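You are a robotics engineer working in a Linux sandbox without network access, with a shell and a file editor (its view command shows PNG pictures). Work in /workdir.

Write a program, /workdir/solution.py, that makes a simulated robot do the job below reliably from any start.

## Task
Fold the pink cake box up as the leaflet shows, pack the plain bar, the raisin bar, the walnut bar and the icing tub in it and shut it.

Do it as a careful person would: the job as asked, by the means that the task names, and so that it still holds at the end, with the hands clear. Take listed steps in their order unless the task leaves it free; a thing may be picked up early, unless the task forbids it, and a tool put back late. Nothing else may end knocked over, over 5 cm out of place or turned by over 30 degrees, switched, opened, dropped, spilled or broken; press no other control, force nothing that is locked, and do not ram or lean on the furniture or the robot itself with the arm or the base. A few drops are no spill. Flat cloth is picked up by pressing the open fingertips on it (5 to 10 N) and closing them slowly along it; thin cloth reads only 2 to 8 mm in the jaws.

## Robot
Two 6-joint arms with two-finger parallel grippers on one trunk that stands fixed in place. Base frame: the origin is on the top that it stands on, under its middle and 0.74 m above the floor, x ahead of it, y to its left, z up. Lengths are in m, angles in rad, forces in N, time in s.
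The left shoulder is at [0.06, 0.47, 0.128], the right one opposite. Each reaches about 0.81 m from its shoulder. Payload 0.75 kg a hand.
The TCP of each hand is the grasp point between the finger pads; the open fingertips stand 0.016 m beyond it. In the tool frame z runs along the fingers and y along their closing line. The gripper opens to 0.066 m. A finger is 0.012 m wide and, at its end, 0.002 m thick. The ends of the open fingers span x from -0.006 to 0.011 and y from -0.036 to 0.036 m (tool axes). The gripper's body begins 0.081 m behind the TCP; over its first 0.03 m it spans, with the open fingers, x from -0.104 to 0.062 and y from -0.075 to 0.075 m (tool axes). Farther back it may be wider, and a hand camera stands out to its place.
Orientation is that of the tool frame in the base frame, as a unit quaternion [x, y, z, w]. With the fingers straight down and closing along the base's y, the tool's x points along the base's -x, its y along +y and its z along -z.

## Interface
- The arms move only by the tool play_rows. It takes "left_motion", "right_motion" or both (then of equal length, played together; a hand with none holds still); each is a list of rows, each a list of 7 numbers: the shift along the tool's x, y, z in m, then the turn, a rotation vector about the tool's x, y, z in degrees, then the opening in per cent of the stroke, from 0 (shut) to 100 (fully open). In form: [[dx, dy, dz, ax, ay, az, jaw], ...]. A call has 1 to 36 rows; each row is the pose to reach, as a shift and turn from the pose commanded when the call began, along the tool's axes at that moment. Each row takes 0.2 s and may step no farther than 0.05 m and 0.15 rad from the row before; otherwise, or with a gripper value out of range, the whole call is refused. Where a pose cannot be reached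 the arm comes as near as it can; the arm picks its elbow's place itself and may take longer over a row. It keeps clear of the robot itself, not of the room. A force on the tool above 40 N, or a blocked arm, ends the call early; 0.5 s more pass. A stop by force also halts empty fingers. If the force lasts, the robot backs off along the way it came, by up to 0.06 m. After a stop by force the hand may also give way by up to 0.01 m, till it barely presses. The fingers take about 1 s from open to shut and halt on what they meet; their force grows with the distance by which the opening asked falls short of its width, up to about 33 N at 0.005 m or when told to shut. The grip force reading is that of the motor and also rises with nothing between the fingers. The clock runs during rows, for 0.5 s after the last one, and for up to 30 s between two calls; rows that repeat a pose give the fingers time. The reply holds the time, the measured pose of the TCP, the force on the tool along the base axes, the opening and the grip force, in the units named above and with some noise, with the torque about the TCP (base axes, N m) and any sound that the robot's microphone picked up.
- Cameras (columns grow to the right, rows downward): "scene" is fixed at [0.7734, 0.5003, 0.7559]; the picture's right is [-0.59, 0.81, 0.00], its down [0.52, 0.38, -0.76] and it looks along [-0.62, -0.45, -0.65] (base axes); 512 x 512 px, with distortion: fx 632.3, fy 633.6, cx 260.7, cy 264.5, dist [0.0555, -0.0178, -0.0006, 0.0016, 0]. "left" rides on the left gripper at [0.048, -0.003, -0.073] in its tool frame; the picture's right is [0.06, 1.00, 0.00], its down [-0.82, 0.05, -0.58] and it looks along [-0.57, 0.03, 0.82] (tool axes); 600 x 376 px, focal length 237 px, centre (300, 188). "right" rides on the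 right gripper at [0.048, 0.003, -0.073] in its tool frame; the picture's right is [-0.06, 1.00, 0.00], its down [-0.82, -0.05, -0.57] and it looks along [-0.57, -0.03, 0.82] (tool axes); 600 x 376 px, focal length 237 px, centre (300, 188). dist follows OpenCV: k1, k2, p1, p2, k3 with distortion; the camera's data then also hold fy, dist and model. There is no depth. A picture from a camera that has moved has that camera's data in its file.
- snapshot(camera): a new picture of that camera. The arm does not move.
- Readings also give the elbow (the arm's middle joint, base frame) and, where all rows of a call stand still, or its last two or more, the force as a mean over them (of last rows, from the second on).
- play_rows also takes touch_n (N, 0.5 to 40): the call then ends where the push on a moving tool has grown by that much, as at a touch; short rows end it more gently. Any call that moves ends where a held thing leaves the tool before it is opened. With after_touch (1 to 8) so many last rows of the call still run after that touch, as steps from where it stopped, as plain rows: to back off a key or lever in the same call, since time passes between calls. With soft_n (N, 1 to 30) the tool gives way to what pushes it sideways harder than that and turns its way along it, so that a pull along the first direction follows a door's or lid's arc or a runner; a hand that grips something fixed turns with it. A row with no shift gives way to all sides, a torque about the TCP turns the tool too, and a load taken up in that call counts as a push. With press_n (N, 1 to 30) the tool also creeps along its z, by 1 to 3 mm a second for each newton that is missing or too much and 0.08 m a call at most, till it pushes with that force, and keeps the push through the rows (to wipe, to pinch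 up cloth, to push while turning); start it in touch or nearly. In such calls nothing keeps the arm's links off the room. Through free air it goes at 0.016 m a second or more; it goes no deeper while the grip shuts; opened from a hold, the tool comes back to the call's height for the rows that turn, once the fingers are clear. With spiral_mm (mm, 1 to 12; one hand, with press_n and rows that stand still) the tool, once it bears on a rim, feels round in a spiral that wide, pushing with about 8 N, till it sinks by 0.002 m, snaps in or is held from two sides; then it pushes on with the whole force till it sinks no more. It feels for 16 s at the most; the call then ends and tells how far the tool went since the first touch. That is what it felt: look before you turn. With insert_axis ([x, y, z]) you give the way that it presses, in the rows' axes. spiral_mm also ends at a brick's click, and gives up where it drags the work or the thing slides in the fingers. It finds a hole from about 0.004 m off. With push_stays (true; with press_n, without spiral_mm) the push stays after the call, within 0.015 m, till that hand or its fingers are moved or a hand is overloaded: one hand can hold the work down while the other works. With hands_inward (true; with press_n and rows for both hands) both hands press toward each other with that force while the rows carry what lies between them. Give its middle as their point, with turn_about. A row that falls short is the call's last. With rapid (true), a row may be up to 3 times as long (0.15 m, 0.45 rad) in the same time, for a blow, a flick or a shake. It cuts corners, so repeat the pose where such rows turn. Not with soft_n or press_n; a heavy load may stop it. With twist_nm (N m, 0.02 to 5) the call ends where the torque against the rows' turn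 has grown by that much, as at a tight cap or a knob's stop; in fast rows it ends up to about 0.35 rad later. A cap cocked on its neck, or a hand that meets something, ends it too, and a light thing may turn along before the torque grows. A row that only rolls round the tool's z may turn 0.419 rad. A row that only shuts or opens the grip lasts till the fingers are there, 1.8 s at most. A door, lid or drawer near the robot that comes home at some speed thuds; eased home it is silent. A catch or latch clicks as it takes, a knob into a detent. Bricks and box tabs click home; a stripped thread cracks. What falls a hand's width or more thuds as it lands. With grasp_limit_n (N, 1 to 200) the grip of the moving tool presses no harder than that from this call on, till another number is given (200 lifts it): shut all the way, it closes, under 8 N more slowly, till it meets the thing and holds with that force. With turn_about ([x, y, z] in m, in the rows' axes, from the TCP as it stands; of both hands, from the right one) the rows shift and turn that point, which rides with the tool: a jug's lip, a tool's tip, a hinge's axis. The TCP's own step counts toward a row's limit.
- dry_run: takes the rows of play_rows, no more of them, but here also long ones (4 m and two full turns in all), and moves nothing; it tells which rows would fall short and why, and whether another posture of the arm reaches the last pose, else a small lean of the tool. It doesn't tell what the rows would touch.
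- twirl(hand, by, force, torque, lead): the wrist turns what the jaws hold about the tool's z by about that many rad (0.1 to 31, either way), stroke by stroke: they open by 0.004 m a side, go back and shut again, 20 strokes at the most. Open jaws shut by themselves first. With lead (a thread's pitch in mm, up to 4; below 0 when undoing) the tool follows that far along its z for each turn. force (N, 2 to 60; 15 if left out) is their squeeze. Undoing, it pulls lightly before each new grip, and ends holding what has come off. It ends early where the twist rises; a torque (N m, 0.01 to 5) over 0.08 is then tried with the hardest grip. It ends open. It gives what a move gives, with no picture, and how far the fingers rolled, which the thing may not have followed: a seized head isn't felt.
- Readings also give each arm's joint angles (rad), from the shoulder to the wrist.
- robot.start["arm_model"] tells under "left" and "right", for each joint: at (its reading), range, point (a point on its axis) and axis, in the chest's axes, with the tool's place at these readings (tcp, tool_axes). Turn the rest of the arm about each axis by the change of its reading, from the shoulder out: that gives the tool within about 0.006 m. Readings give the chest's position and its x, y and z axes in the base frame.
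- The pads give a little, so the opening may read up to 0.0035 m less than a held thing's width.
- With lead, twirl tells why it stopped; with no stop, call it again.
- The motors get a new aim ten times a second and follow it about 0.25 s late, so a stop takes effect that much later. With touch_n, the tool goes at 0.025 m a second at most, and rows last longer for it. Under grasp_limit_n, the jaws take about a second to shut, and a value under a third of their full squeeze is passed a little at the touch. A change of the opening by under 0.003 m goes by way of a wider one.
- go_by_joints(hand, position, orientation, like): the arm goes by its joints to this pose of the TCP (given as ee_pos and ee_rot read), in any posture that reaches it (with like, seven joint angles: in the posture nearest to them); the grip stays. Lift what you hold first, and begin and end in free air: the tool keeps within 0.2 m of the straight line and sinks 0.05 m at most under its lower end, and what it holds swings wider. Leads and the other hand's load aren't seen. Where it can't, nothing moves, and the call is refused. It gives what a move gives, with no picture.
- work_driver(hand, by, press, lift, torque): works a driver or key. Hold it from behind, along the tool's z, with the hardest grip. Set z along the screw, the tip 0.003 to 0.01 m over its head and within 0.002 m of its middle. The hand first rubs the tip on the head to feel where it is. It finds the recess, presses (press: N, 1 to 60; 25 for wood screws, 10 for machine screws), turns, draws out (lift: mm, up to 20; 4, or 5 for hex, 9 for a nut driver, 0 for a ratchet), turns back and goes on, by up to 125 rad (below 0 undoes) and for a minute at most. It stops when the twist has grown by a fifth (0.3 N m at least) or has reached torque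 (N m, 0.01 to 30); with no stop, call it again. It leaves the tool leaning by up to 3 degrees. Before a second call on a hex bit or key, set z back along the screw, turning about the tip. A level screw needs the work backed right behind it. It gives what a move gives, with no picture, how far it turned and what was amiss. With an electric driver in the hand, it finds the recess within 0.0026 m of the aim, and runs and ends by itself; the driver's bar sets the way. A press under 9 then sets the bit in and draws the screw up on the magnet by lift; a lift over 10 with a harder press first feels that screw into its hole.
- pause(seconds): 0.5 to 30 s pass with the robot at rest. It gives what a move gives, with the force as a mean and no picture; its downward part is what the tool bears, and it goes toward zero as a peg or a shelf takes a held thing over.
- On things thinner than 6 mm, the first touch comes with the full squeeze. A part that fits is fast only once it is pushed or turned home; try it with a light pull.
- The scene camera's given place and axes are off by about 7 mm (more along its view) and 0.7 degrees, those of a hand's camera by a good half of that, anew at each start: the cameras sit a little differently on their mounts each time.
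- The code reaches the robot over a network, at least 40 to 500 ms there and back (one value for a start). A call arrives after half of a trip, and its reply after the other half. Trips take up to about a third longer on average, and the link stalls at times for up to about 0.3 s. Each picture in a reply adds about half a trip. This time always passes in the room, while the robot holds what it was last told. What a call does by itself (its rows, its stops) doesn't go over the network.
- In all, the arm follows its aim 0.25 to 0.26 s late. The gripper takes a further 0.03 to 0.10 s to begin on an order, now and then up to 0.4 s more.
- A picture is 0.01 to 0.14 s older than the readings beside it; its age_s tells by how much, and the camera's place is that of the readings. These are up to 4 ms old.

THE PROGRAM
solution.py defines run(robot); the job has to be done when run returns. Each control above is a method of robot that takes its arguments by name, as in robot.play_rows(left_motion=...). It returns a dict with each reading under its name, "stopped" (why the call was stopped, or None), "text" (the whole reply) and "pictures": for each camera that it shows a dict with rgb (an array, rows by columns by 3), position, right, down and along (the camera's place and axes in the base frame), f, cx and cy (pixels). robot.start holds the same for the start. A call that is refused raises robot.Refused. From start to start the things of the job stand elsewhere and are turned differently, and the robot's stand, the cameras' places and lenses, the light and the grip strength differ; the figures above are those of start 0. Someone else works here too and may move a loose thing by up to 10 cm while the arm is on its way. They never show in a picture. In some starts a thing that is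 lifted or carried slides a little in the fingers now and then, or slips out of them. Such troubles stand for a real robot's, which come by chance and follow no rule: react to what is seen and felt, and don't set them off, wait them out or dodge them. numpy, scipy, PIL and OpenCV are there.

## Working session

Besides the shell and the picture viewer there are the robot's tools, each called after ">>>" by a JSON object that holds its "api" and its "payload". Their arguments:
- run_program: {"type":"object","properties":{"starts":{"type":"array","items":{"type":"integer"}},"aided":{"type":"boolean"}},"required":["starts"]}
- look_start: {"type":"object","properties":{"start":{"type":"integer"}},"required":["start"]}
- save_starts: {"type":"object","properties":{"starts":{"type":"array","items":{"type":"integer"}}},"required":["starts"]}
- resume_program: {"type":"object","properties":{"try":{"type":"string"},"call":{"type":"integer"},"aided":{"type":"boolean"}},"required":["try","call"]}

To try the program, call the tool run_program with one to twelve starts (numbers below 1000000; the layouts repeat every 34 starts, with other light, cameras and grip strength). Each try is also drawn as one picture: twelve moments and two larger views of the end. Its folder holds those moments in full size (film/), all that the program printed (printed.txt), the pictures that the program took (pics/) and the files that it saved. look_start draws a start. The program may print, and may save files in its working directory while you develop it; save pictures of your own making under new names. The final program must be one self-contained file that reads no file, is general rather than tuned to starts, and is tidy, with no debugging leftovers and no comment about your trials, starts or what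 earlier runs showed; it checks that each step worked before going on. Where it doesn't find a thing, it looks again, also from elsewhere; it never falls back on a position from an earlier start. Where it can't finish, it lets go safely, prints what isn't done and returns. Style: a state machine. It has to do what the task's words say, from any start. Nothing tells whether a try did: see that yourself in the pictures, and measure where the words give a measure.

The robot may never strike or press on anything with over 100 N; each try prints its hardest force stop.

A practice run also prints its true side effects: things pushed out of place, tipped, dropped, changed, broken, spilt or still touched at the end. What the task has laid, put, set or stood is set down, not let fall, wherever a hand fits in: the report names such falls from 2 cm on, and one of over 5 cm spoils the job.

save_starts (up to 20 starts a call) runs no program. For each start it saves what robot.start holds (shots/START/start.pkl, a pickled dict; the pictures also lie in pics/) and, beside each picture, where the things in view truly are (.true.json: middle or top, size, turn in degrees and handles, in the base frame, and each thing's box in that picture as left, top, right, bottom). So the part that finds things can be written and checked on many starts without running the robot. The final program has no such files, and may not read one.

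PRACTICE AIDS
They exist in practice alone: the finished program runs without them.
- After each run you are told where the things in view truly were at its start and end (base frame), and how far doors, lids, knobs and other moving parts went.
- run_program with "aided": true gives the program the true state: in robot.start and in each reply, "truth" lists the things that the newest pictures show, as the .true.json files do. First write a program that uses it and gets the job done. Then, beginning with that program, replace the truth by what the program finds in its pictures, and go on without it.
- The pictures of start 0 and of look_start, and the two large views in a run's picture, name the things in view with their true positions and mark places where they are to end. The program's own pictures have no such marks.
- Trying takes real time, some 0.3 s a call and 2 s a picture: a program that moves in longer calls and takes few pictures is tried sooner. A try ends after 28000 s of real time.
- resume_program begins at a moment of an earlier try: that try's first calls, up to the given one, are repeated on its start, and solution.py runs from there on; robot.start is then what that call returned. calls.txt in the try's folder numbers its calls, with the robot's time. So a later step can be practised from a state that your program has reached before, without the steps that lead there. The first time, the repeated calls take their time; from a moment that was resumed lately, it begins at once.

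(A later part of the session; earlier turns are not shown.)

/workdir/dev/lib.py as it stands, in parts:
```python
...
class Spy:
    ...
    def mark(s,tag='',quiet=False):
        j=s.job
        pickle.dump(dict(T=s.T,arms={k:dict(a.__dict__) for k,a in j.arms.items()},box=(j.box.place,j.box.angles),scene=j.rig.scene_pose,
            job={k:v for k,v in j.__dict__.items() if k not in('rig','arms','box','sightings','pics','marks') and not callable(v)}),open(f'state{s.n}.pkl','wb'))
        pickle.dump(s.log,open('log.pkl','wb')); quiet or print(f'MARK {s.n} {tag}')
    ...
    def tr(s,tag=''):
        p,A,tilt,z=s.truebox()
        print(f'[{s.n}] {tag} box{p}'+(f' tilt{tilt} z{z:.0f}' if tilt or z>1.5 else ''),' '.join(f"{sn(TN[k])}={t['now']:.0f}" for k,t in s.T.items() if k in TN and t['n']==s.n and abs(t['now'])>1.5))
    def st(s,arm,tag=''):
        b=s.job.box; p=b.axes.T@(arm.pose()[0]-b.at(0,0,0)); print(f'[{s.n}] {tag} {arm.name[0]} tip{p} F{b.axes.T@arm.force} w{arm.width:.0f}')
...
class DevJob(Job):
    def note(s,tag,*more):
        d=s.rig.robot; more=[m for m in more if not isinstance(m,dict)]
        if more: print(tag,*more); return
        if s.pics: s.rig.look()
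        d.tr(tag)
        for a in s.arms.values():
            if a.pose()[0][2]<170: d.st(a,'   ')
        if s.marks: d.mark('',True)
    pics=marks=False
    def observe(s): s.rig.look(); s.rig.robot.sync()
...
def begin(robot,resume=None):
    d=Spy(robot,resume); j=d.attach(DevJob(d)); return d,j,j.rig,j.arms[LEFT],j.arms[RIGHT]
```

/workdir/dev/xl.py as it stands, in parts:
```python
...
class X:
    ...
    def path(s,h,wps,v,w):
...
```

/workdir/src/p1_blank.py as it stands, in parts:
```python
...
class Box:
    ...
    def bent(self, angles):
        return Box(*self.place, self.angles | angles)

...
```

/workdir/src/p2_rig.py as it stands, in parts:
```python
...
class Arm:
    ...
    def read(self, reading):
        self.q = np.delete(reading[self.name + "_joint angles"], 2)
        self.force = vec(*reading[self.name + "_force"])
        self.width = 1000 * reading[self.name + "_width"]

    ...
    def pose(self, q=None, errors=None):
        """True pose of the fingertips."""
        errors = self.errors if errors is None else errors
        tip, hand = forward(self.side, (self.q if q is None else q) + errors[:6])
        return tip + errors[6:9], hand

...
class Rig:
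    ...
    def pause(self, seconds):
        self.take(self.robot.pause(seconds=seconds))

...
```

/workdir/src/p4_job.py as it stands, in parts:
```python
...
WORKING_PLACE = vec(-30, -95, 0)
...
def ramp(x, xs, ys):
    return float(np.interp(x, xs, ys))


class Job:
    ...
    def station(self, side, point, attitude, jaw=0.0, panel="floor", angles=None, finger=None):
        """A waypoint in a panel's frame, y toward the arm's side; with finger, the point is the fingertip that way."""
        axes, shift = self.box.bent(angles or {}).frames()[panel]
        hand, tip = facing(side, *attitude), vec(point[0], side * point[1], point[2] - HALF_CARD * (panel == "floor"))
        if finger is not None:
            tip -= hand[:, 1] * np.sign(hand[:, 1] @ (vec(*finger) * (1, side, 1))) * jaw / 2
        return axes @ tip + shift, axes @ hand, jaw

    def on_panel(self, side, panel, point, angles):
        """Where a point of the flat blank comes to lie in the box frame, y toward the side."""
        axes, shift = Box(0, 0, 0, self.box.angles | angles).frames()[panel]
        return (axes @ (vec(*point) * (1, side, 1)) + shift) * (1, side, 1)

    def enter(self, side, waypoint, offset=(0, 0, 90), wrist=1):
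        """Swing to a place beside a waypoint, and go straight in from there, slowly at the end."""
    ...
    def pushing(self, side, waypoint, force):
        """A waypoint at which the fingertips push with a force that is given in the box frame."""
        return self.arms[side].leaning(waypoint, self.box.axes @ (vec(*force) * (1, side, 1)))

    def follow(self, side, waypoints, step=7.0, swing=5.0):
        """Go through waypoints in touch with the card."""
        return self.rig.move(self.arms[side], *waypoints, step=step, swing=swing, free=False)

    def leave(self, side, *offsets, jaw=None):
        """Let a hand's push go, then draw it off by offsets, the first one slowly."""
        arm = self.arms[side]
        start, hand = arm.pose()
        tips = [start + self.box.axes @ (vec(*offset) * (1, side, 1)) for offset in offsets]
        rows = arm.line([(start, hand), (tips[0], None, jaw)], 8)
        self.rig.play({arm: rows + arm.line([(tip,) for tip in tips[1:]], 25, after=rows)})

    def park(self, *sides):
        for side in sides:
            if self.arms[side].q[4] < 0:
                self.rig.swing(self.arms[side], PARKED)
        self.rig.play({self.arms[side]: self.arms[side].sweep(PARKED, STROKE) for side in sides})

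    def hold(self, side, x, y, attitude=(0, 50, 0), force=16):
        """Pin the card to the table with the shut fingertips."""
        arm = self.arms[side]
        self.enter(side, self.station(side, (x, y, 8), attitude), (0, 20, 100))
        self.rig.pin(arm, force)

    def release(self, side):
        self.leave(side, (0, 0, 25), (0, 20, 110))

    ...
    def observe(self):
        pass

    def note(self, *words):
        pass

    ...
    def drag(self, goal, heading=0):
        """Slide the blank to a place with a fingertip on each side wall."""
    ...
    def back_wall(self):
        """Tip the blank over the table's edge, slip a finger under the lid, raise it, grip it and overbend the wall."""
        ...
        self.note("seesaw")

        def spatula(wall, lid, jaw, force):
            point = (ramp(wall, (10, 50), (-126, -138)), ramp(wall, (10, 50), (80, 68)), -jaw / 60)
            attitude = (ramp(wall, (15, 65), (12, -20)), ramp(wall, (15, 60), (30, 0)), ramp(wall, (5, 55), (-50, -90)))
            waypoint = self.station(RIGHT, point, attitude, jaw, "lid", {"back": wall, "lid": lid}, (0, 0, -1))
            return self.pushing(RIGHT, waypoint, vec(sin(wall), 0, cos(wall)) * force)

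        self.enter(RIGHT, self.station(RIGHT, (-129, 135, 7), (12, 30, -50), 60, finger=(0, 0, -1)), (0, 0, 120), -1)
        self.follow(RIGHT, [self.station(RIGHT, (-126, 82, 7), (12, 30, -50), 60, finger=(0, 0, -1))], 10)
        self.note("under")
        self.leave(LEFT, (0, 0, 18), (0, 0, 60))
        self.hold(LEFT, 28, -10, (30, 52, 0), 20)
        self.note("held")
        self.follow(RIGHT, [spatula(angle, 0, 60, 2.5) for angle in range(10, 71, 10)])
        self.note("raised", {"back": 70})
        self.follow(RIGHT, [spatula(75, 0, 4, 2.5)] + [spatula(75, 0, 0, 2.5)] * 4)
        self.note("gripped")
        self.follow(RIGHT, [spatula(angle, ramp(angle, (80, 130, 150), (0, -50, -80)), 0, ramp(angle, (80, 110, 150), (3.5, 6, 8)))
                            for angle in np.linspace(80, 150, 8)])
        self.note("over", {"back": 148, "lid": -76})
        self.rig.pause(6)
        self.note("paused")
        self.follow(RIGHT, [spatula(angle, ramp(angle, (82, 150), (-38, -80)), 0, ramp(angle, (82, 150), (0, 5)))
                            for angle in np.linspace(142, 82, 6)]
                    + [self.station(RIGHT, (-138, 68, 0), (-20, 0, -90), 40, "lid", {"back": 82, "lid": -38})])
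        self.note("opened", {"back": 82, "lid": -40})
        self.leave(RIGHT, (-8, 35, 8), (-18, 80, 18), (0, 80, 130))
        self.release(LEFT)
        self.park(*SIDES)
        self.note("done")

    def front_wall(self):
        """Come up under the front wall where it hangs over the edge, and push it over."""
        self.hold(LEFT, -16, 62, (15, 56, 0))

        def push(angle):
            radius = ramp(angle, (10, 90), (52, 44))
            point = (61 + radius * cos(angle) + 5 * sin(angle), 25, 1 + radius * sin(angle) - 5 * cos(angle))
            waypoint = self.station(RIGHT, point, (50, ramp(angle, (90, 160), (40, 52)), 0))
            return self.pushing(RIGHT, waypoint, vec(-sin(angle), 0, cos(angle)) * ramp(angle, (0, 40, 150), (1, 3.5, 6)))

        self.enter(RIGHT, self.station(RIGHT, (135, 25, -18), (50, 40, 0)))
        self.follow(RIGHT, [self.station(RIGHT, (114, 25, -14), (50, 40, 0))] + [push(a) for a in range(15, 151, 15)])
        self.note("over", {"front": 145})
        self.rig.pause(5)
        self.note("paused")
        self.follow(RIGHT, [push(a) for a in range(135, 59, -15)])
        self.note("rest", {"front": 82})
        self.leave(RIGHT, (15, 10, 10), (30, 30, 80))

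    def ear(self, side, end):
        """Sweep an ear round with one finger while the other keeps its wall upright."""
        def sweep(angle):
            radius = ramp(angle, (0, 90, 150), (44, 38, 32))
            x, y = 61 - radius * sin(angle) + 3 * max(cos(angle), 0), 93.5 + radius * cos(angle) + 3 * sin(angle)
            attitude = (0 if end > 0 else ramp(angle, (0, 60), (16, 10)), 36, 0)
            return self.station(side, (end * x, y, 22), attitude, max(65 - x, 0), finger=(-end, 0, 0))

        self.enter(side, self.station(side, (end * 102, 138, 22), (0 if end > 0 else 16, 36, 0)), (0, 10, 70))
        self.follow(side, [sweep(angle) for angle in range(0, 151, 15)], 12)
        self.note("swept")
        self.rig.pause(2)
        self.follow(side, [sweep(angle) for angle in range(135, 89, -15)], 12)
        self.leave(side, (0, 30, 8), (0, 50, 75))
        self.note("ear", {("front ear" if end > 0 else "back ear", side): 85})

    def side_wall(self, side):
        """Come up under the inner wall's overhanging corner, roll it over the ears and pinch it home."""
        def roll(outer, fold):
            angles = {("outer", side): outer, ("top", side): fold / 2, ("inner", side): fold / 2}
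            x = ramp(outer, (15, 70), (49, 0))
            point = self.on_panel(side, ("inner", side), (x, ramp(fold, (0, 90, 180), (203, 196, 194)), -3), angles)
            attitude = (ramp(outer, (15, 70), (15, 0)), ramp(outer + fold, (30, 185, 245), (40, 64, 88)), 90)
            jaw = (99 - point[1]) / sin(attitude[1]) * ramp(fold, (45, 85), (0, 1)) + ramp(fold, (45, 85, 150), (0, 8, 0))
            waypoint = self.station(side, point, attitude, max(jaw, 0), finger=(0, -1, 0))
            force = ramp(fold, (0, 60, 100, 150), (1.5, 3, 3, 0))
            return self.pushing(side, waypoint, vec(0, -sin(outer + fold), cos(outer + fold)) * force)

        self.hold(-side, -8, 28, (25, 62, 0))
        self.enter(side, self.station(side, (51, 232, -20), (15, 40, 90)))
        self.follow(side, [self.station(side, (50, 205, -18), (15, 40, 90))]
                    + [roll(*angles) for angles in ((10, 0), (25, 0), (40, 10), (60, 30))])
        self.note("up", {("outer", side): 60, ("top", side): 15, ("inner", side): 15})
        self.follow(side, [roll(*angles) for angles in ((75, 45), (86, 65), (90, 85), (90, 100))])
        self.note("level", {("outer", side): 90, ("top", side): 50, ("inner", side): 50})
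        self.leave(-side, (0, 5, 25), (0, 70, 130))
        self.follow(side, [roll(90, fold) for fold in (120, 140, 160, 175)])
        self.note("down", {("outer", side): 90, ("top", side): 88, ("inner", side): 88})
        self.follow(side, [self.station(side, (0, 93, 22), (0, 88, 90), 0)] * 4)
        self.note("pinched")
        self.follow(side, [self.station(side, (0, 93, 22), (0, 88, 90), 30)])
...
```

View /workdir/v/a.png

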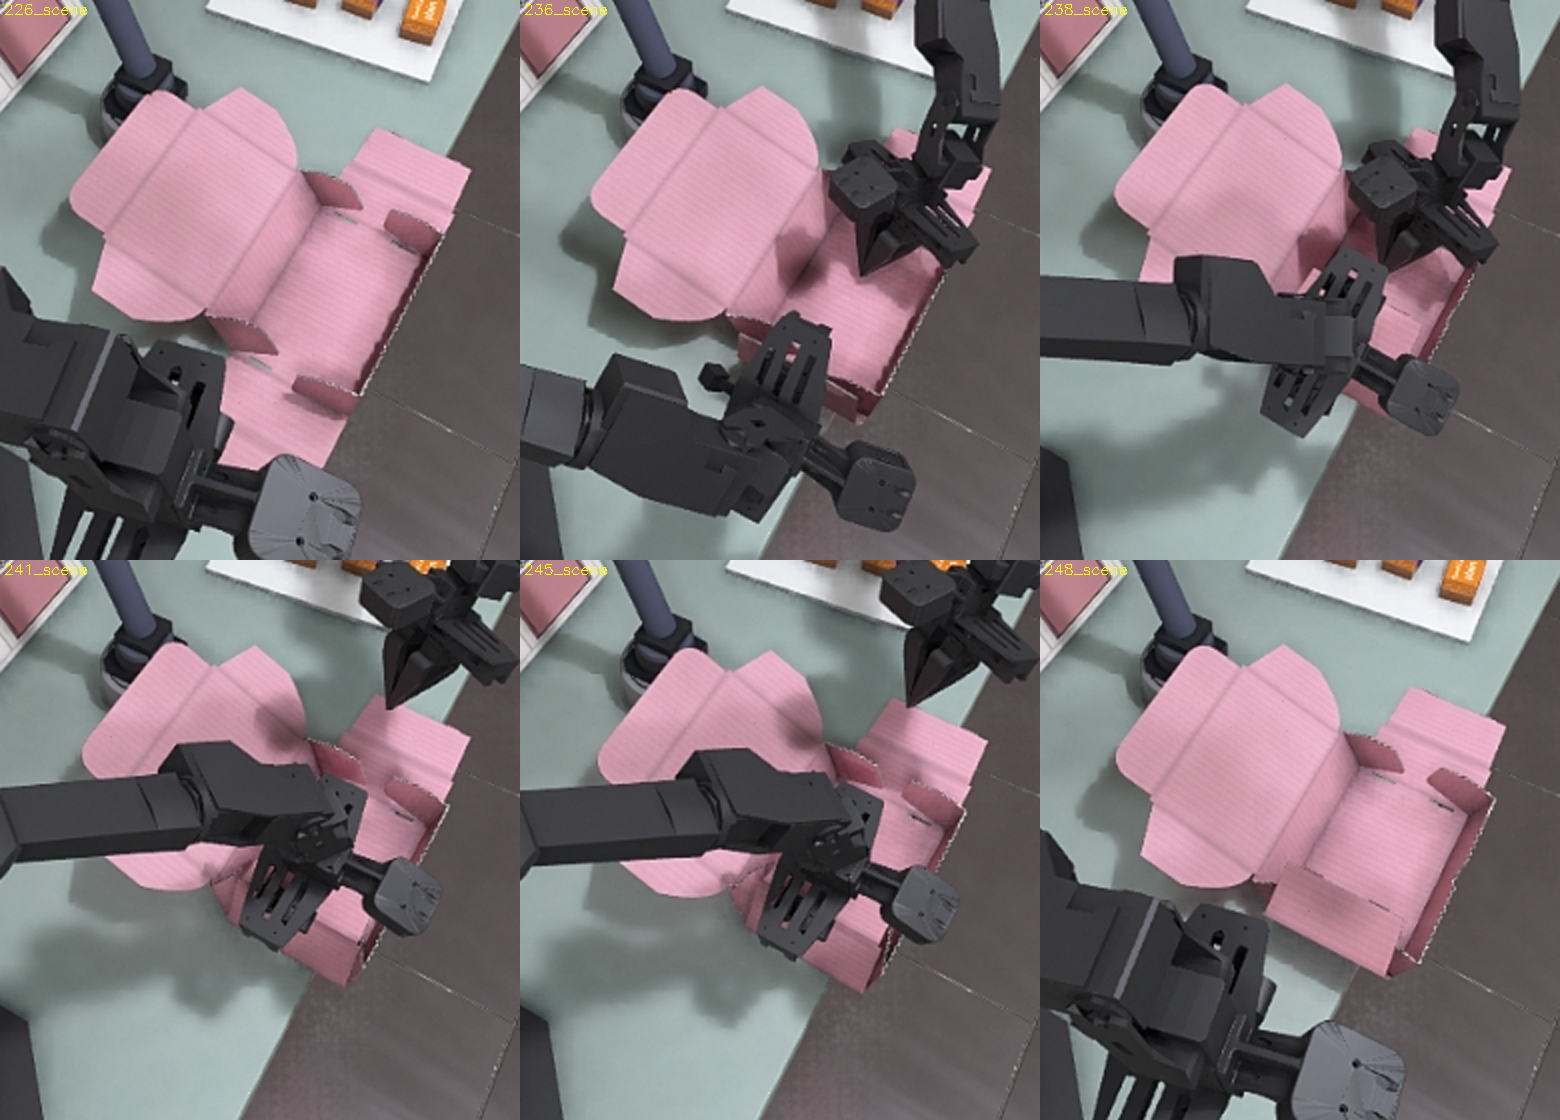

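```bash
cd /workdir
python3 - <<'E'
s=open('src/p4_job.py').read()
s=s.replace('''    def leave(self''','''    def track(self, side, waypoints, lead=(0, 0, 0), limit=12.0):
        """Go through waypoints one by one, leading by what the card's push has held the fingertips back."""
        arm, lead = self.arms[side], vec(*lead)
        for tip, hand, jaw in waypoints:
            self.follow(side, [(tip + lead, hand, jaw)], 9, 6)
            lead = np.clip(lead + 0.8 * (tip - arm.pose()[0]), -limit, limit)
        return lead

    def leave(self''',1)
old=s[s.index("    def ear(self"):]
new='''    def ear(self, side, end):
        """Sweep an ear round with one finger while the other keeps its wall upright."""
        def sweep(angle, outside=None):
            radius = ramp(angle, (0, 90, 150), (44, 38, 33))
            x, y = 61 - radius * sin(angle) + 3 * max(cos(angle), 0), 93.5 + radius * cos(angle) + 3 * sin(angle)
            outside = outside or ramp(angle, (15, 75, 110, 140), (55, 85, 85, 64))
            attitude = (0 if end > 0 else ramp(angle, (0, 60), (16, 8)), 36, 0)
            return self.station(side, (end * x, y, 22), attitude, max(outside - x, 0), finger=(-end, 0, 0))

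        self.enter(side, self.station(side, (end * 102, 138, 22), (0 if end > 0 else 16, 36, 0)), (0, 10, 70))
        self.follow(side, [sweep(angle) for angle in range(0, 121, 15)], 12)
        self.track(side, [sweep(angle) for angle in (130, 140, 148)])
        self.note("swept")
        self.rig.pause(2)
        self.follow(side, [sweep(angle, 64) for angle in (135, 120, 105)] + [sweep(90, 72)], 12)
        self.note("back")
        self.leave(side, (0, 30, 5), (0, 50, 75))
        self.note("ear", {("front ear" if end > 0 else "back ear", side): 85})

    def side_wall(self, side):
        """Come up under the inner wall's overhanging corner, roll it over the ears and pinch it home."""
        def roll(outer, fold):
            angles = {("outer", side): outer, ("top", side): fold / 2, ("inner", side): fold / 2}
            x, radius = ramp(outer, (15, 65), (49, 0)), ramp(fold, (0, 70, 110, 180), (45, 43, 37, 36))
            point = self.on_panel(side, ("inner", side), (x, 157.7 + radius, -3), angles)
            attitude = (ramp(outer, (15, 65), (15, 0)), ramp(outer + fold, (30, 180, 240), (40, 66, 88)), 90)
            outside = ramp(fold, (85, 97, 120, 170), (116, 104, 101, 98))
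            jaw = min((outside - point[1]) / sin(attitude[1]), 60) if fold >= 85 else ramp(fold, (20, 55), (0, 60))
            return self.station(side, point, attitude, jaw, finger=(0, -1, 0))

        self.hold(-side, -8, 28, (25, 62, 0))
        self.enter(side, self.station(side, (51, 232, -20), (15, 40, 90)))
        self.follow(side, [self.station(side, (50, 205, -18), (15, 40, 90)), roll(10, 0), roll(25, 0), roll(40, 10)])
        lead = self.track(side, [roll(*angles) for angles in ((48, 17), (55, 25), (62, 35), (68, 45))])
        self.note("up", {("outer", side): 68, ("top", side): 22, ("inner", side): 22})
        lead = self.track(side, [roll(*angles) for angles in ((72, 55), (76, 65), (78, 75), (80, 85))], lead)
        self.note("nearly", {("outer", side): 80, ("top", side): 42, ("inner", side): 42})
        lead = self.track(side, [roll(83, 97), roll(85, 105)], lead)
        self.note("level", {("outer", side): 85, ("top", side): 52, ("inner", side): 52})
        self.leave(-side, (0, 5, 25), (0, 70, 130))
        lead = self.track(side, [roll(86, 115), roll(87, 130)], lead)
        self.note("dipped", {("outer", side): 87, ("top", side): 65, ("inner", side): 65})
        lead = self.track(side, [roll(88, 145), roll(89, 160), roll(90, 172)], lead)
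        self.note("down", {("outer", side): 90, ("top", side): 88, ("inner", side): 88})
        self.follow(side, [self.station(side, (0, 93, 22), (0, 88, 90), 0)] * 4)
        self.note("pinched")
        self.follow(side, [self.station(side, (0, 93, 22), (0, 88, 90), 30)])
        self.note("let go")
        self.leave(side, (0, 0, 45), (0, 20, 110))
'''
s=s.replace(old,new)
open('src/p4_job.py','w').write(s)
s=open('dev/lib.py').read()
s=s.replace("""            if a.pose()[0][2]<170: d.st(a,'   ')""","""            if a.pose()[0][2]<170 and np.abs(a.q-s.seen.get(a.side,0)).max()>.006: d.st(a,'   ')
            s.seen[a.side]=a.q""").replace("    pics=marks=False","    pics=marks=False; seen={}")
open('dev/lib.py','w').write(s)
E
cat > solution.py <<'E'
import sys; sys.path.insert(0,'/workdir/dev')
from lib import *
def run(robot):
    d,j,rig,L,R=begin(robot,('029_start12',174)); j.observe(); d.tr()
    j.pics=j.marks=True
    for side in SIDES:
        j.hold(-side,-8,25,(20,62,0)); j.ear(side,1); j.ear(side,-1); j.release(-side); j.park(*SIDES); j.observe(); d.tr(); d.mark('ears')
    j.side_wall(RIGHT); j.park(*SIDES); j.observe(); d.tr(); d.mark('side')
E
```

```text
(no output)
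```

>>> {"api": "resume_program", "payload": {"try": "029_start12", "call": 174, "aided": true}}

```text
start 12: the program ran to its end; ended at 508 s after 114 calls; force stops 0; side effects: none; picture: runs/031_start12/film.png
truly, at the start (base frame, m): pink cake box middle [0.168, -0.125, 0.001], turned 85.0 degrees; plain bar middle [0.207, 0.283, 0.02], turned 98.0 degrees; pink cake box inside top [0.164, -0.125, 0.002], turned 85.0 degrees; raisin bar middle [0.134, 0.288, 0.02], turned 90.0 degrees; walnut bar middle [0.064, 0.27, 0.02], turned 99.0 degrees; icing tub middle [-0.006, 0.268, 0.021], turned 95.0 degrees; pink cake box left front ear middle [0.245, -0.253, 0.001], turned to -0.0 degrees (shut 90.0, open 0.0); pink cake box left inner wall middle [0.151, -0.31, 0.001], turned to 0.0 degrees (shut 90.0, open 0.0); pink cake box left wall top middle [0.154, -0.28, 0.001], turned to 0.0 degrees (shut 90.0, open 0.0); small cutting board middle [0.102, 0.278, 0.005], turned 95.0 degrees; pink cake box left outer wall middle [0.157, -0.249, 0.001], turned to 0.0 degrees (shut 90.0, open 0.0); pink cake box front wall middle [0.257, -0.133, 0.001], turned to 0.0 degrees (shut 90.0, open 0.0); pink cake box left back ear middle [0.07, -0.237, 0.001], turned to 0.0 degrees (shut 90.0, open 0.0)
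truly, at the end (base frame, m): pink cake box middle [0.274, -0.072, 0.001], turned 92.0 degrees; plain bar middle [0.207, 0.283, 0.02], turned 98.0 degrees; pink cake box inside top [0.27, -0.072, 0.002], turned 92.0 degrees; raisin bar middle [0.134, 0.288, 0.02], turned 90.0 degrees; walnut bar middle [0.064, 0.27, 0.02], turned 99.0 degrees; icing tub middle [-0.006, 0.268, 0.021], turned 95.0 degrees; pink cake box left inner wall middle [0.279, -0.182, 0.068], turned to 66.7 degrees (shut 90.0, open 0.0); pink cake box left wall top middle [0.279, -0.204, 0.048], turned to 22.0 degrees (shut 90.0, open 0.0); pink cake box left lid wing middle [0.159, -0.185, 0.097], turned to 0.6 degrees (shut 90.0, open 0.0); pink cake box left outer wall middle [0.279, -0.185, 0.024], turned to 52.1 degrees (shut 90.0, open 0.0); pink cake box left back ear middle [0.238, -0.172, 0.032], turned to 79.6 degrees (shut 90.0, open 0.0); pink cake box left front ear middle [0.317, -0.168, 0.032], turned to 81.9 degrees (shut 90.0, open 0.0); small cutting board middle [0.102, 0.278, 0.005], turned 95.0 degrees; pink cake box lid middle [0.157, -0.077, 0.095], turned to -39.9 degrees (shut 90.0, open 0.0); pink cake box tuck flap middle [0.091, -0.079, 0.149], turned to -0.0 degrees (shut 90.0, open 0.0); pink cake box right inner wall middle [0.267, 0.113, 0.002], turned to 0.3 degrees (shut 90.0, open 0.0)
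truly, parts that move: pink cake box left front ear turns from 90 (shut) to 0 (open) degrees: -0 at the start, -2.1 to 147.6 on the way, 81.9 at the end; pink cake box left inner wall turns from 90 (shut) to 0 (open) degrees: 0 at the start, 0 to 118.9 on the way, 66.7 at the end; pink cake box left wall top turns from 90 (shut) to 0 (open) degrees: 0 at the start, 0 to 46.8 on the way, 22 at the end; pink cake box left outer wall turns from 90 (shut) to 0 (open) degrees: 0 at the start, -0.5 to 92.9 on the way, 52.1 at the end; pink cake box front wall turns from 90 (shut) to 0 (open) degrees: 0 at the start, 0 to 86.7 on the way, 81.5 at the end; pink cake box left back ear turns from 90 (shut) to 0 (open) degrees: 0 at the start, -10.3 to 138.8 on the way, 79.6 at the end; pink cake box left lid wing turns from 90 (shut) to 0 (open) degrees: 1 at the start, -4.6 to 2.2 on the way, 0.6 at the end; pink cake box lid turns from 90 (shut) to 0 (open) degrees: -42.1 at the start, -42.2 to -38.5 on the way, -39.9 at the end
fe+=-2
[209]     r tip[ -48.9 -100.5   21.2] F[ 2.2  1.5 -2.2] w49
[211] ear box[274. -87.  -4.] fe-=82 front=82 be-=78 back=80 fe+=-2
[211]     r tip[ -48.6 -149.6   96.2] F[ 0.5  0.1 -1.5] w49
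[214]  box[275. -88.  -4.] fe-=82 front=82 be-=78 lid=-39
MARK 214 ears
[227] swept box[275. -88.  -4.] fe-=82 front=84 be-=78 back=79 fe+=150
[227]     r tip[ -9.3 -27.4   5.3] F[ 1.6  2.2 15.7] w0
[227]     l tip[54.5 66.9 22.6] F[-2.   2.7 -0.1] w21
[230] back box[275. -88.  -4.] fe-=82 front=82 be-=78 back=79 fe+=95
[230]     l tip[48.  93.6 26. ] F[ 2.7 -2.4 -2.5] w49
[232] ear box[275. -88.  -4.] fe-=82 front=82 be-=78 back=79 fe+=84
[232]     l tip[ 48.8 141.5 105.7] F[-0.5 -0.  -2.9] w49
[240] swept box[276. -93.  -1.] fe-=82 front=82 be-=78 back=92 fe+=84 wing+=-14
[240]     r tip[ -6.2 -32.3   5. ] F[ 0.4 -9.9 23. ] w0
[240]     l tip[-56.7  70.8  17.8] F[-7.9 19.4 -0.5] w21
[243] back box[277. -95.   0.] fe-=82 front=82 be-=78 back=81 fe+=84 be+=84
[243]     l tip[-47.5  98.6  23.7] F[ 1.6 -2.2 -1.9] w49
[245] ear box[277. -95.   0.] fe-=82 front=82 be-=78 back=79 be+=80
[245]     l tip[-47.6 147.1 102.9] F[ 0.6  0.1 -2. ] w49
[248]  box[277. -94.   0.] fe-=82 front=82 be-=78 lid=-38
MARK 248 ears
[265] up box[276. -94.   0.] fe-=87 in-=6 top-=17 out-=77 front=80 be-=86 back=75 fe+=84
[265]     r tip[   1.5 -120.    85.7] F[-2.5 -1.5 -0.1] w43
[265]     l tip[-8.8 29.9  4.9] F[-0.1 -1.8 14.4] w0
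[270] nearly box[276. -93.   0.] fe-=101 in-=13 top-=47 out-=92 front=80 back=75 fe+=84 lid=-38
[270]     r tip[  0.3 -90.   60.9] F[-1.6 -2.1  1.4] w57
[273] level box[276. -93.   0.] fe-=102 in-=54 top-=39 out-=92 front=80 back=76 fe+=84 lid=-38
[273]     r tip[  1.2 -80.9  50.8] F[-2.  -3.   1.4] w46
[277] dipped box[276. -95.   0.] fe-=94 in-=96 top-=23 out-=91 front=80 be-=93 back=76 fe+=84 be+=80
[277]     r tip[  0.1 -78.9  39.9] F[-1.7 -1.3  5.2] w38
[277]     l tip[-10.5  98.3 141. ] F[ 2.1 -3.7 -1. ] w0
[281] down box[276. -94.   0.] fe-=90 in-=119 top-=31 out-=90 front=80 be-=90 back=78 fe+=84 be+=80
[281]     r tip[  0.5 -85.5  30.2] F[ 0.5  3.5 22.1] w21
[283] pinched box[278. -96.   0.] tilt1 z3 fe-=90 in-=119 top-=43 out-=90 front=81 be-=90 back=79 be+=80
[283]     r tip[  2.2 -90.6  30.7] F[-1.1 -2.4  0.4] w14
[285] let go box[ 278. -103.    0.] fe-=89 in-=106 top-=34 out-=89 front=82 be-=89 back=80 be+=80
[285]     r tip[  2.1 -90.8  30.9] F[-1.6 -1.   0.3] w30
[288]  box[274. -72.   2.] fe-=82 in-=67 top-=22 out-=52 be-=80 lid=-40
MARK 288 side
```

```bash
cd /workdir
python3 - <<'E'
s=open('src/p4_job.py').read()
old=s[s.index("        def spatula("):s.index("        self.enter(RIGHT, self.station(RIGHT, (-129")]
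new='''        def spatula(wall, lid, jaw):
            point = (ramp(wall, (10, 55), (-126, -145)), ramp(wall, (10, 55), (80, 71)), -jaw / 60)
            attitude = (ramp(wall, (15, 70), (12, -24)), ramp(wall, (15, 60), (30, 0)), ramp(wall, (5, 55), (-50, -90)))
            return self.station(RIGHT, point, attitude, jaw, "lid", {"back": wall, "lid": lid}, (0, 0, -1))

'''
s=s.replace(old,new)
old=s[s.index("        self.follow(RIGHT, [spatula(angle, 0, 60"):s.index('        self.note("opened"')]
new='''        self.follow(RIGHT, [spatula(angle, 0, 60) for angle in range(10, 71, 10)])
        self.note("raised", {"back": 70})
        self.follow(RIGHT, [spatula(75, 0, 4)] + [spatula(75, 0, 0)] * 4)
        self.note("gripped")
        lead = self.track(RIGHT, [spatula(angle, ramp(angle, (80, 130, 165), (0, -48, -82)), 0)
                                  for angle in (88, 100, 112, 124, 135, 145, 152)], limit=20)
        self.note("152", {"back": 152, "lid": -76})
        self.track(RIGHT, [spatula(angle, ramp(angle, (80, 130, 165), (0, -48, -82)), 0) for angle in (158, 163, 163)], lead, 20)
        self.note("over", {"back": 163, "lid": -80})
        self.rig.pause(15)
        self.note("paused")
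        self.follow(RIGHT, [spatula(angle, ramp(angle, (90, 163), (-40, -80)), 0) for angle in np.linspace(150, 92, 6)]
                    + [self.station(RIGHT, (-145, 71, 0), (-24, 0, -90), 40, "lid", {"back": 92, "lid": -42})])
'''
s=s.replace(old,new)
old=s[s.index("        def push(angle):"):s.index("    def ear(self")]
new='''        def push(angle):
            radius = ramp(angle, (10, 90), (52, 44))
            point = (61 + radius * cos(angle) + 5 * sin(angle), 15, 1 + radius * sin(angle) - 5 * cos(angle))
            return self.station(RIGHT, point, (45, ramp(angle, (90, 160), (40, 55)), 0))

        self.enter(RIGHT, self.station(RIGHT, (135, 15, -18), (45, 40, 0)))
        self.follow(RIGHT, [self.station(RIGHT, (114, 15, -14), (45, 40, 0))] + [push(a) for a in range(15, 76, 15)])
        lead = self.track(RIGHT, [push(angle) for angle in (90, 105, 120, 135, 148)], limit=20)
        self.note("148", {"front": 148})
        self.track(RIGHT, [push(angle) for angle in (156, 162, 162)], lead, 20)
        self.note("over", {"front": 160})
        self.rig.pause(15)
        self.note("paused")
        self.follow(RIGHT, [push(a) for a in range(150, 74, -15)])
        self.note("rest", {"front": 88})
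        self.leave(RIGHT, (15, 10, 10), (30, 30, 80))

'''
s=s.replace(old,new)
s=s.replace("self.hold(LEFT, -16, 62, (15, 56, 0))","self.hold(LEFT, -18, 55, (15, 54, 0))")
open('src/p4_job.py','w').write(s)
E
cat > solution.py <<'E'
import sys; sys.path.insert(0,'/workdir/dev')
from lib import *
def run(robot):
    d,j,rig,L,R=begin(robot,('027_start12',64)); j.observe(); d.tr()
    j.pics=j.marks=True
    j.back_wall(); j.observe(); d.tr(); d.mark('back')
    for k in range(3):
        j.drag(WORKING_PLACE,25); j.observe(); d.tr()
        if (abs(j.box.place-WORKING_PLACE-(j.edge,0,0))<(5,10,4)).all(): break
    j.park(*SIDES); d.mark('dragged')
    j.front_wall(); j.release(LEFT); j.park(*SIDES); j.observe(); d.tr(); d.mark('front')
E
```

```text
(no output)
```

>>> {"api": "resume_program", "payload": {"try": "027_start12", "call": 64, "aided": true}}

```text
start 12: the program ran to its end; ended at 315 s after 95 calls; force stops 1, the hardest at 44 N; side effects: none; picture: runs/032_start12/film.png
truly, at the start (base frame, m): pink cake box middle [0.168, -0.125, 0.001], turned 85.0 degrees; plain bar middle [0.207, 0.283, 0.02], turned 98.0 degrees; pink cake box inside top [0.164, -0.125, 0.002], turned 85.0 degrees; raisin bar middle [0.134, 0.288, 0.02], turned 90.0 degrees; walnut bar middle [0.064, 0.27, 0.02], turned 99.0 degrees; icing tub middle [-0.006, 0.268, 0.021], turned 95.0 degrees; pink cake box left front ear middle [0.245, -0.253, 0.001], turned to -0.0 degrees (shut 90.0, open 0.0); pink cake box left inner wall middle [0.151, -0.31, 0.001], turned to 0.0 degrees (shut 90.0, open 0.0); pink cake box left wall top middle [0.154, -0.28, 0.001], turned to 0.0 degrees (shut 90.0, open 0.0); small cutting board middle [0.102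, 0.278, 0.005], turned 95.0 degrees; pink cake box left outer wall middle [0.157, -0.249, 0.001], turned to 0.0 degrees (shut 90.0, open 0.0); pink cake box front wall middle [0.257, -0.133, 0.001], turned to 0.0 degrees (shut 90.0, open 0.0); pink cake box left back ear middle [0.07, -0.237, 0.001], turned to 0.0 degrees (shut 90.0, open 0.0)
truly, at the end (base frame, m): pink cake box middle [0.271, -0.091, 0.001], turned 90.0 degrees; plain bar middle [0.207, 0.283, 0.02], turned 98.0 degrees; pink cake box inside top [0.267, -0.091, 0.002], turned 90.0 degrees; raisin bar middle [0.134, 0.288, 0.02], turned 90.0 degrees; walnut bar middle [0.064, 0.27, 0.02], turned 99.0 degrees; icing tub middle [-0.006, 0.268, 0.021], turned 95.0 degrees; pink cake box left lid wing middle [0.158, -0.201, 0.102], turned to 0.4 degrees (shut 90.0, open 0.0); pink cake box left inner wall middle [0.271, -0.277, 0.001], turned to -0.0 degrees (shut 90.0, open 0.0); pink cake box left wall top middle [0.271, -0.247, 0.001], turned to 0.6 degrees (shut 90.0, open 0.0); pink cake box left front ear middle [0.346, -0.206, 0.03], turned to -38.5 degrees (shut 90.0, open 0.0); pink cake box left back ear middle [0.196, -0.21, 0.026], turned to -23.3 degrees (shut 90.0, open 0.0); pink cake box left outer wall middle [0.271, -0.216, 0.001], turned to 0.0 degrees (shut 90.0, open 0.0); small cutting board middle [0.102, 0.278, 0.005], turned 95.0 degrees; pink cake box tuck flap middle [0.1, -0.092, 0.161], turned to -0.0 degrees (shut 90.0, open 0.0); pink cake box lid middle [0.159, -0.092, 0.1], turned to -35.7 degrees (shut 90.0, open 0.0); pink cake box front wall middle [0.329, -0.091, 0.029], turned to 95.8 degrees (shut 90.0, open 0.0)
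truly, parts that move: pink cake box left front ear turns from 90 (shut) to 0 (open) degrees: -0 at the start, -68.5 to -0 on the way, -38.5 at the end; pink cake box left inner wall turns from 90 (shut) to 0 (open) degrees: 0 at the start, 0 to 0 on the way, -0 at the end; pink cake box left wall top turns from 90 (shut) to 0 (open) degrees: 0 at the start, 0 to 0.8 on the way, 0.6 at the end; pink cake box left outer wall turns from 90 (shut) to 0 (open) degrees: 0 at the start, -0.2 to 0.1 on the way, 0 at the end; pink cake box front wall turns from 90 (shut) to 0 (open) degrees: 0 at the start, -0.4 to 160.1 on the way, 95.8 at the end; pink cake box left back ear turns from 90 (shut) to 0 (open) degrees: 0 at the start, -44.3 to 13.4 on the way, -23.3 at the end; pink cake box left lid wing turns from 90 (shut) to 0 (open) degrees: 0 at the start, -3.6 to 7.3 on the way, 0.4 at the end; pink cake box back wall turns from 90 (shut) to 0 (open) degrees: -0 at the start, -1.3 to 155.1 on the way, 81.3 at the end
[65]  box[255. -98.  26.] 
[72] seesaw box[256. -98.  25.] tilt15 z13 
[72]     l tip[100.6 -71.7 -12.8] F[ 0.3 -0.4  2.4] w0
[80] under box[257. -97.  25.] tilt18 z16 be-=3
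[80]     r tip[-110.   -67.9   25.7] F[ 1.2 -0.6 -0.2] w60
[87] held box[251. -92.  24.] front=2 be-=13 back=12 wing-=7
[87]     l tip[27.2 -9.1  6.6] F[-0.2  1.4 20.8] w0
[89] raised box[249. -90.  21.] back=76 lid=3 wing-=4
[89]     r tip[-62.6 -71.1  88.4] F[-2.1 -0.3 -3.3] w60
[91] gripped box[249. -90.  21.] back=81 lid=-4 wing-=6
[91]     r tip[-85.6 -69.6  81.6] F[ 0.4 -0.2  0.6] w1
[99] 152 box[258. -86.  25.] be-=-13 back=145 be+=-13 lid=-60
[99]     r tip[-10.6 -76.7  57.9] F[-14.8 -22.2   8.7] w1
[99]     l tip[35.6 -7.7  5.9] F[ 3.7 11.7 24.7] w0
  STOP[102] stopped in row 1 (right hand): the force on the tool passed its limit at 44 N (the readings are from after the
[103] over box[259. -85.  25.] be-=-41 back=154 be+=-48 lid=-72 wing-=-4
[103]     r tip[ -4.6 -75.9  49.7] F[ 0.7 -0.6  4.9] w1
[103]     l tip[37.6 -7.6  6.7] F[0.5 1.  4.4] w0
[105] paused box[259. -85.  26.] be-=-44 back=153 be+=-46 lid=-70 wing-=-4
[105]     r tip[ -4.1 -75.5  50.9] F[-0.7 -1.1  3.7] w1
[107] opened box[259. -80.  26.] be-=-24 back=82 lid=-34
[107]     r tip[-75.3 -71.3  82. ] F[0.5 0.8 0. ] w40
[113] done box[259. -80.  26.] be-=-24 back=82 lid=-34
[114]  box[259. -80.  26.] be-=-24 back=82 lid=-34
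MARK 114 back
drag [-15.2  -0.4   0. ] [5.4 7.9 0. ]
drag [ 2.  -2.8  0. ] [2.1 2.4 0. ]
drag [ 2.8 -2.4  0. ] [1.7 2.4 0. ]
[131]  box[273. -89.   1.] be-=-23 be+=-25
MARK 132 dragged
[147] 148 box[271. -91.   0.] front=138 back=81 be+=-25 lid=-36
[147]     r tip[ 26.4 -13.5  30.8] F[6.  3.1 1.6] w0
[147]     l tip[-18.7  53.5   5.6] F[ 0.7  0.2 16.4] w0
[151] over box[271. -91.   0.] fe-=-37 front=154 back=81 fe+=-37 be+=-25 lid=-36
[151]     r tip[ 22.1 -13.2  22.2] F[ 3.6  0.3 16.3] w0
[153] paused box[271. -91.   0.] fe-=-68 front=160 back=81 fe+=-57 be+=-25 lid=-36
[153]     r tip[ 19.  -13.7  17.4] F[ 2.6 -0.2 14.9] w0
[153]     l tip[-18.2  53.1   6.7] F[-0.5 -0.3 16.4] w0
[155] rest box[271. -91.   0.] fe-=-38 front=96 back=81 fe+=-32 be+=-25 lid=-36
[155]     r tip[ 79.8 -15.   46.1] F[-3.1 -1.3  0.5] w0
[159]  box[271. -91.   0.] fe-=-38 front=96 be-=-23 lid=-36
MARK 159 front
```

```bash
cd /workdir; head -22 runs/032_start12/printed.txt
```

```text
[65]  box[255. -98.  26.] 
[72] seesaw box[256. -98.  25.] tilt15 z13 
[72]     l tip[100.6 -71.7 -12.8] F[ 0.3 -0.4  2.4] w0
[80] under box[257. -97.  25.] tilt18 z16 be-=3
[80]     r tip[-110.   -67.9   25.7] F[ 1.2 -0.6 -0.2] w60
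[87] held box[251. -92.  24.] front=2 be-=13 back=12 wing-=7
[87]     l tip[27.2 -9.1  6.6] F[-0.2  1.4 20.8] w0
[89] raised box[249. -90.  21.] back=76 lid=3 wing-=4
[89]     r tip[-62.6 -71.1  88.4] F[-2.1 -0.3 -3.3] w60
[91] gripped box[249. -90.  21.] back=81 lid=-4 wing-=6
[91]     r tip[-85.6 -69.6  81.6] F[ 0.4 -0.2  0.6] w1
[99] 152 box[258. -86.  25.] be-=-13 back=145 be+=-13 lid=-60
[99]     r tip[-10.6 -76.7  57.9] F[-14.8 -22.2   8.7] w1
[99]     l tip[35.6 -7.7  5.9] F[ 3.7 11.7 24.7] w0
  STOP[102] stopped in row 1 (right hand): the force on the tool passed its limit at 44 N (the readings are from after the
[103] over box[259. -85.  25.] be-=-41 back=154 be+=-48 lid=-72 wing-=-4
[103]     r tip[ -4.6 -75.9  49.7] F[ 0.7 -0.6  4.9] w1
[103]     l tip[37.6 -7.6  6.7] F[0.5 1.  4.4] w0
[105] paused box[259. -85.  26.] be-=-44 back=153 be+=-46 lid=-70 wing-=-4
[105]     r tip[ -4.1 -75.5  50.9] F[-0.7 -1.1  3.7] w1
[107] opened box[259. -80.  26.] be-=-24 back=82 lid=-34
[107]     r tip[-75.3 -71.3  82. ] F[0.5 0.8 0. ] w40
```

```bash
cd /workdir
python3 - <<'E'
s=open('src/p4_job.py').read()
s=s.replace("def track(self, side, waypoints, lead=(0, 0, 0), limit=12.0):","def track(self, side, waypoints, lead=(0, 0, 0), limit=(12, 12, 12)):")
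s=s.replace("arm, lead = self.arms[side], vec(*lead)","arm, lead, limit = self.arms[side], vec(*lead), vec(*limit)")
old=s[s.index("        lead = self.track(RIGHT, [spatula(angle, ramp(angle, (80, 130, 165)"):s.index('        self.note("opened"')]
new='''
        def fold(wall):
            force = vec(sin(wall), 0, cos(wall)) * ramp(wall, (80, 110, 150), (3.5, 5.5, 8))
            return self.pushing(RIGHT, spatula(wall, ramp(wall, (80, 130, 156), (0, -48, -74)), 0), force)

        self.follow(RIGHT, [fold(angle) for angle in np.linspace(80, 152, 8)])
        self.note("152", {"back": 152, "lid": -76})
        deepest = spatula(157, -75, 0)[0][2]
        for _ in range(3):
            tip, hand = self.arms[RIGHT].pose(self.arms[RIGHT].aim)
            self.follow(RIGHT, [(tip + UP * np.clip(deepest - self.arms[RIGHT].pose()[0][2], -4, 4), hand)])
            self.rig.pause(7)
            self.note("paused")
        self.follow(RIGHT, [spatula(angle, ramp(angle, (100, 157), (-48, -76)), 0) for angle in np.linspace(145, 100, 5)]
                    + [self.station(RIGHT, (-145, 71, 0), (-24, 0, -90), 44, "lid", {"back": 92, "lid": -42})])
'''
s=s.replace(old,new)
s=s.replace('''        self.note("held")
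''','''        self.observe()
        self.box = self.box.bent({hinge: 0.0 for hinge in HINGES})
        self.note("held")
''')
s=s.replace("point = (61 + radius * cos(angle) + 5 * sin(angle), 15, 1 + radius * sin(angle) - 5 * cos(angle))","gap = ramp(angle, (90, 140), (5, 1.5))\n            point = (61 + radius * cos(angle) + gap * sin(angle), 15, 1 + radius * sin(angle) - gap * cos(angle))")
old=s[s.index("        lead = self.track(RIGHT, [push(angle)"):s.index('        self.note("over", {"front"')]
s=s.replace(old,"        self.track(RIGHT, [push(angle) for angle in (90, 105, 120, 135, 145, 151, 151, 151)], limit=(16, 16, 16))\n")
s=s.replace("for a in range(150, 74, -15)","for a in range(140, 79, -15)")
s=s.replace("for angle in (130, 140, 148)])","for angle in (130, 142, 152, 156)])").replace("(end * 102, 138, 22)","(end * 110, 136, 22)")
s=s.replace("self.follow(side, [sweep(angle) for angle in range(0, 121, 15)], 12)","self.follow(side, [sweep(angle) for angle in range(-30, 121, 15)], 12)")
open('src/p4_job.py','w').write(s)
E
cat > solution.py <<'E'
import sys; sys.path.insert(0,'/workdir/dev')
from lib import *
def run(robot):
    d,j,rig,L,R=begin(robot,('027_start12',64)); j.observe(); d.tr()
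    j.pics=j.marks=True
    j.back_wall(); j.observe(); d.tr(); d.mark('back')
    j.pics=False
    for k in range(3):
        j.drag(WORKING_PLACE,25); j.observe(); d.tr()
        if (abs(j.box.place-WORKING_PLACE-(j.edge,0,0))<(5,10,4)).all(): break
    j.park(*SIDES); d.mark('dragged'); j.pics=True
    j.front_wall(); j.release(LEFT); j.park(*SIDES); j.observe(); d.tr(); d.mark('front')
    for side in SIDES:
        j.hold(-side,-8,25,(20,62,0)); j.ear(side,1); j.ear(side,-1); j.release(-side); j.park(*SIDES); j.observe(); d.tr(); d.mark('ears')
    j.side_wall(RIGHT); j.park(*SIDES); j.observe(); d.tr(); d.mark('side')
E
```

```text
(no output)
```

>>> {"api": "resume_program", "payload": {"try": "027_start12", "call": 64, "aided": true}}

```text
start 12: the program ran to its end; ended at 503 s after 203 calls; force stops 0; side effects: none; picture: runs/033_start12/film.png
truly, at the start (base frame, m): pink cake box middle [0.168, -0.125, 0.001], turned 85.0 degrees; plain bar middle [0.207, 0.283, 0.02], turned 98.0 degrees; pink cake box inside top [0.164, -0.125, 0.002], turned 85.0 degrees; raisin bar middle [0.134, 0.288, 0.02], turned 90.0 degrees; walnut bar middle [0.064, 0.27, 0.02], turned 99.0 degrees; icing tub middle [-0.006, 0.268, 0.021], turned 95.0 degrees; pink cake box left front ear middle [0.245, -0.253, 0.001], turned to -0.0 degrees (shut 90.0, open 0.0); pink cake box left inner wall middle [0.151, -0.31, 0.001], turned to 0.0 degrees (shut 90.0, open 0.0); pink cake box left wall top middle [0.154, -0.28, 0.001], turned to 0.0 degrees (shut 90.0, open 0.0); small cutting board middle [0.102, 0.278, 0.005], turned 95.0 degrees; pink cake box left outer wall middle [0.157, -0.249, 0.001], turned to 0.0 degrees (shut 90.0,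 open 0.0); pink cake box front wall middle [0.257, -0.133, 0.001], turned to 0.0 degrees (shut 90.0, open 0.0); pink cake box left back ear middle [0.07, -0.237, 0.001], turned to 0.0 degrees (shut 90.0, open 0.0)
truly, at the end (base frame, m): pink cake box middle [0.276, -0.097, 0.001], turned 92.0 degrees; plain bar middle [0.207, 0.283, 0.02], turned 98.0 degrees; pink cake box inside top [0.272, -0.097, 0.002], turned 92.0 degrees; raisin bar middle [0.134, 0.288, 0.02], turned 90.0 degrees; walnut bar middle [0.064, 0.27, 0.02], turned 99.0 degrees; icing tub middle [-0.006, 0.268, 0.021], turned 95.0 degrees; pink cake box left lid wing middle [0.18, -0.208, 0.11], turned to 19.1 degrees (shut 90.0, open 0.0); pink cake box left wall top middle [0.279, -0.191, 0.059], turned to 73.6 degrees (shut 90.0, open 0.0); pink cake box left outer wall middle [0.279, -0.193, 0.03], turned to 89.6 degrees (shut 90.0, open 0.0); pink cake box left inner wall middle [0.279, -0.188, 0.031], turned to 104.6 degrees (shut 90.0, open 0.0); small cutting board middle [0.102, 0.278, 0.005], turned 95.0 degrees; pink cake box tuck flap middle [0.118, -0.103, 0.169], turned to -0.0 degrees (shut 90.0, open 0.0); pink cake box lid middle [0.172, -0.101, 0.104], turned to -35.6 degrees (shut 90.0, open 0.0); pink cake box front wall middle [0.339, -0.095, 0.029], turned to 85.9 degrees (shut 90.0, open 0.0); pink cake box back wall middle [0.213, -0.099, 0.03], turned to 85.8 degrees (shut 90.0, open 0.0)
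truly, parts that move: pink cake box left front ear turns from 90 (shut) to 0 (open) degrees: -0 at the start, -43.2 to 158.2 on the way, 89.5 at the end; pink cake box left inner wall turns from 90 (shut) to 0 (open) degrees: 0 at the start, 0 to 109.7 on the way, 104.6 at the end; pink cake box left wall top turns from 90 (shut) to 0 (open) degrees: 0 at the start, 0 to 99.9 on the way, 73.6 at the end; pink cake box left outer wall turns from 90 (shut) to 0 (open) degrees: 0 at the start, -0.2 to 90.6 on the way, 89.6 at the end; pink cake box front wall turns from 90 (shut) to 0 (open) degrees: 0 at the start, -0.5 to 153.5 on the way, 85.9 at the end; pink cake box left back ear turns from 90 (shut) to 0 (open) degrees: 0 at the start, -43 to 162.1 on the way, 89.5 at the end; pink cake box left lid wing turns from 90 (shut) to 0 (open) degrees: 0 at the start, 0 to 49.8 on the way, 19.1 at the end; pink cake box back wall turns from 90 (shut) to 0 (open) degrees: -0 at the start, -1.2 to 155.1 on the way, 85.8 at the end
-147.6   98.5] F[ 0.3  0.7 -2.4] w49
[191]  box[271. -91.   1.] fe-=89 front=86 be-=89 lid=-45 wing-=25
MARK 191 ears
[205] swept box[271. -91.   1.] fe-=89 front=89 be-=89 back=82 fe+=160
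[205]     r tip[ -8.9 -26.3   4.4] F[ 0.9 -1.9 16.2] w0
[205]     l tip[56.  64.5 21.8] F[-2.3  2.5  0.7] w14
[208] back box[271. -91.   1.] fe-=89 front=85 be-=89 back=82 fe+=91
[208]     l tip[49.  97.2 19. ] F[ 2.4 -2.8 -3.2] w49
[210] ear box[271. -91.   1.] fe-=89 front=85 be-=89 back=82 fe+=89
[210]     l tip[ 50.1 146.6  92.7] F[ 0.   0.2 -1.6] w49
[219] swept box[278. -98.   0.] tilt1 z3 fe-=88 front=85 be-=88 back=89 fe+=89 be+=172 wing+=-41
[219]     r tip[ -3.6 -31.    5.1] F[ 0.1 -9.  22. ] w0
[219]     l tip[-57.8  66.8  20.1] F[-4.2 15.4 -3.4] w18
[222] back box[275. -98.   2.] fe-=88 front=85 be-=88 back=85 fe+=89 be+=99 wing+=-19
[222]     r tip[ -4.7 -30.5   4.7] F[ 0.6 -7.1 20.9] w0
[222]     l tip[-47.2  99.7  23.2] F[ 1.5 -3.1 -2.4] w49
[224] ear box[275. -98.   2.] fe-=88 front=85 be-=88 back=85 be+=99 wing+=-19
[224]     l tip[-46.2 148.2 101.9] F[ 0.3 -1.1 -3.1] w49
[227]  box[276. -97.   2.] fe-=88 front=85 be-=88 lid=-34 wing-=19
MARK 227 ears
[244] up box[275. -97.   2.] fe-=88 in-=6 top-=18 out-=78 front=85 be-=88 back=84 fe+=89 be+=98 wing-=19
[244]     r tip[   1.5 -119.7   86.1] F[-2.7 -1.6 -0.1] w43
[244]     l tip[-6.5 28.   5.2] F[ 0.4 -0.5 15.6] w0
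[249] nearly box[275. -97.   2.] fe-=92 in-=13 out-=91 front=85 be-=91 back=84 fe+=89 be+=98 wing-=19
[249]     r tip[  0.6 -89.5  62.1] F[-2.  -2.8  1.2] w58
[252] level box[275. -97.   2.] fe-=90 in-=13 out-=90 front=85 be-=90 back=84 fe+=89 be+=98 wing-=19
[252]     r tip[ -0.4 -81.7  49.7] F[-0.7 -1.9  1. ] w47
[256] dipped box[276. -99.   2.] fe-=90 in-=22 top-=98 out-=90 front=85 be-=90 back=85 be+=98 wing-=19 wing+=-19
[256]     r tip[  0.1 -80.9  37.7] F[-2.3 -2.2  1.1] w37
[256]     l tip[ -7.6  98.3 140.7] F[ 2.1 -3.2 -0.3] w0
[260] down box[276. -99.   1.] fe-=90 in-=66 top-=98 out-=89 front=86 be-=90 back=86 be+=98 wing-=19 wing+=-19
[260]     r tip[ -0.5 -90.2  22.8] F[-1.  -0.7 10.9] w15
[262] pinched box[276. -96.   2.] tilt2 z4 fe-=90 in-=110 top-=70 out-=90 front=86 be-=90 back=86 be+=98 wing-=19 wing+=-19
[262]     r tip[ -0.6 -93.1  22.9] F[ 1.6  2.7 -2.1] w5
[264] let go box[276. -97.   2.] fe-=90 in-=105 top-=74 out-=90 front=86 be-=90 back=86 be+=98 wing-=19 wing+=-19
[267]  box[276. -97.   2.] fe-=90 in-=105 top-=74 out-=90 front=86 be-=90 lid=-36 wing-=19
MARK 267 side
```

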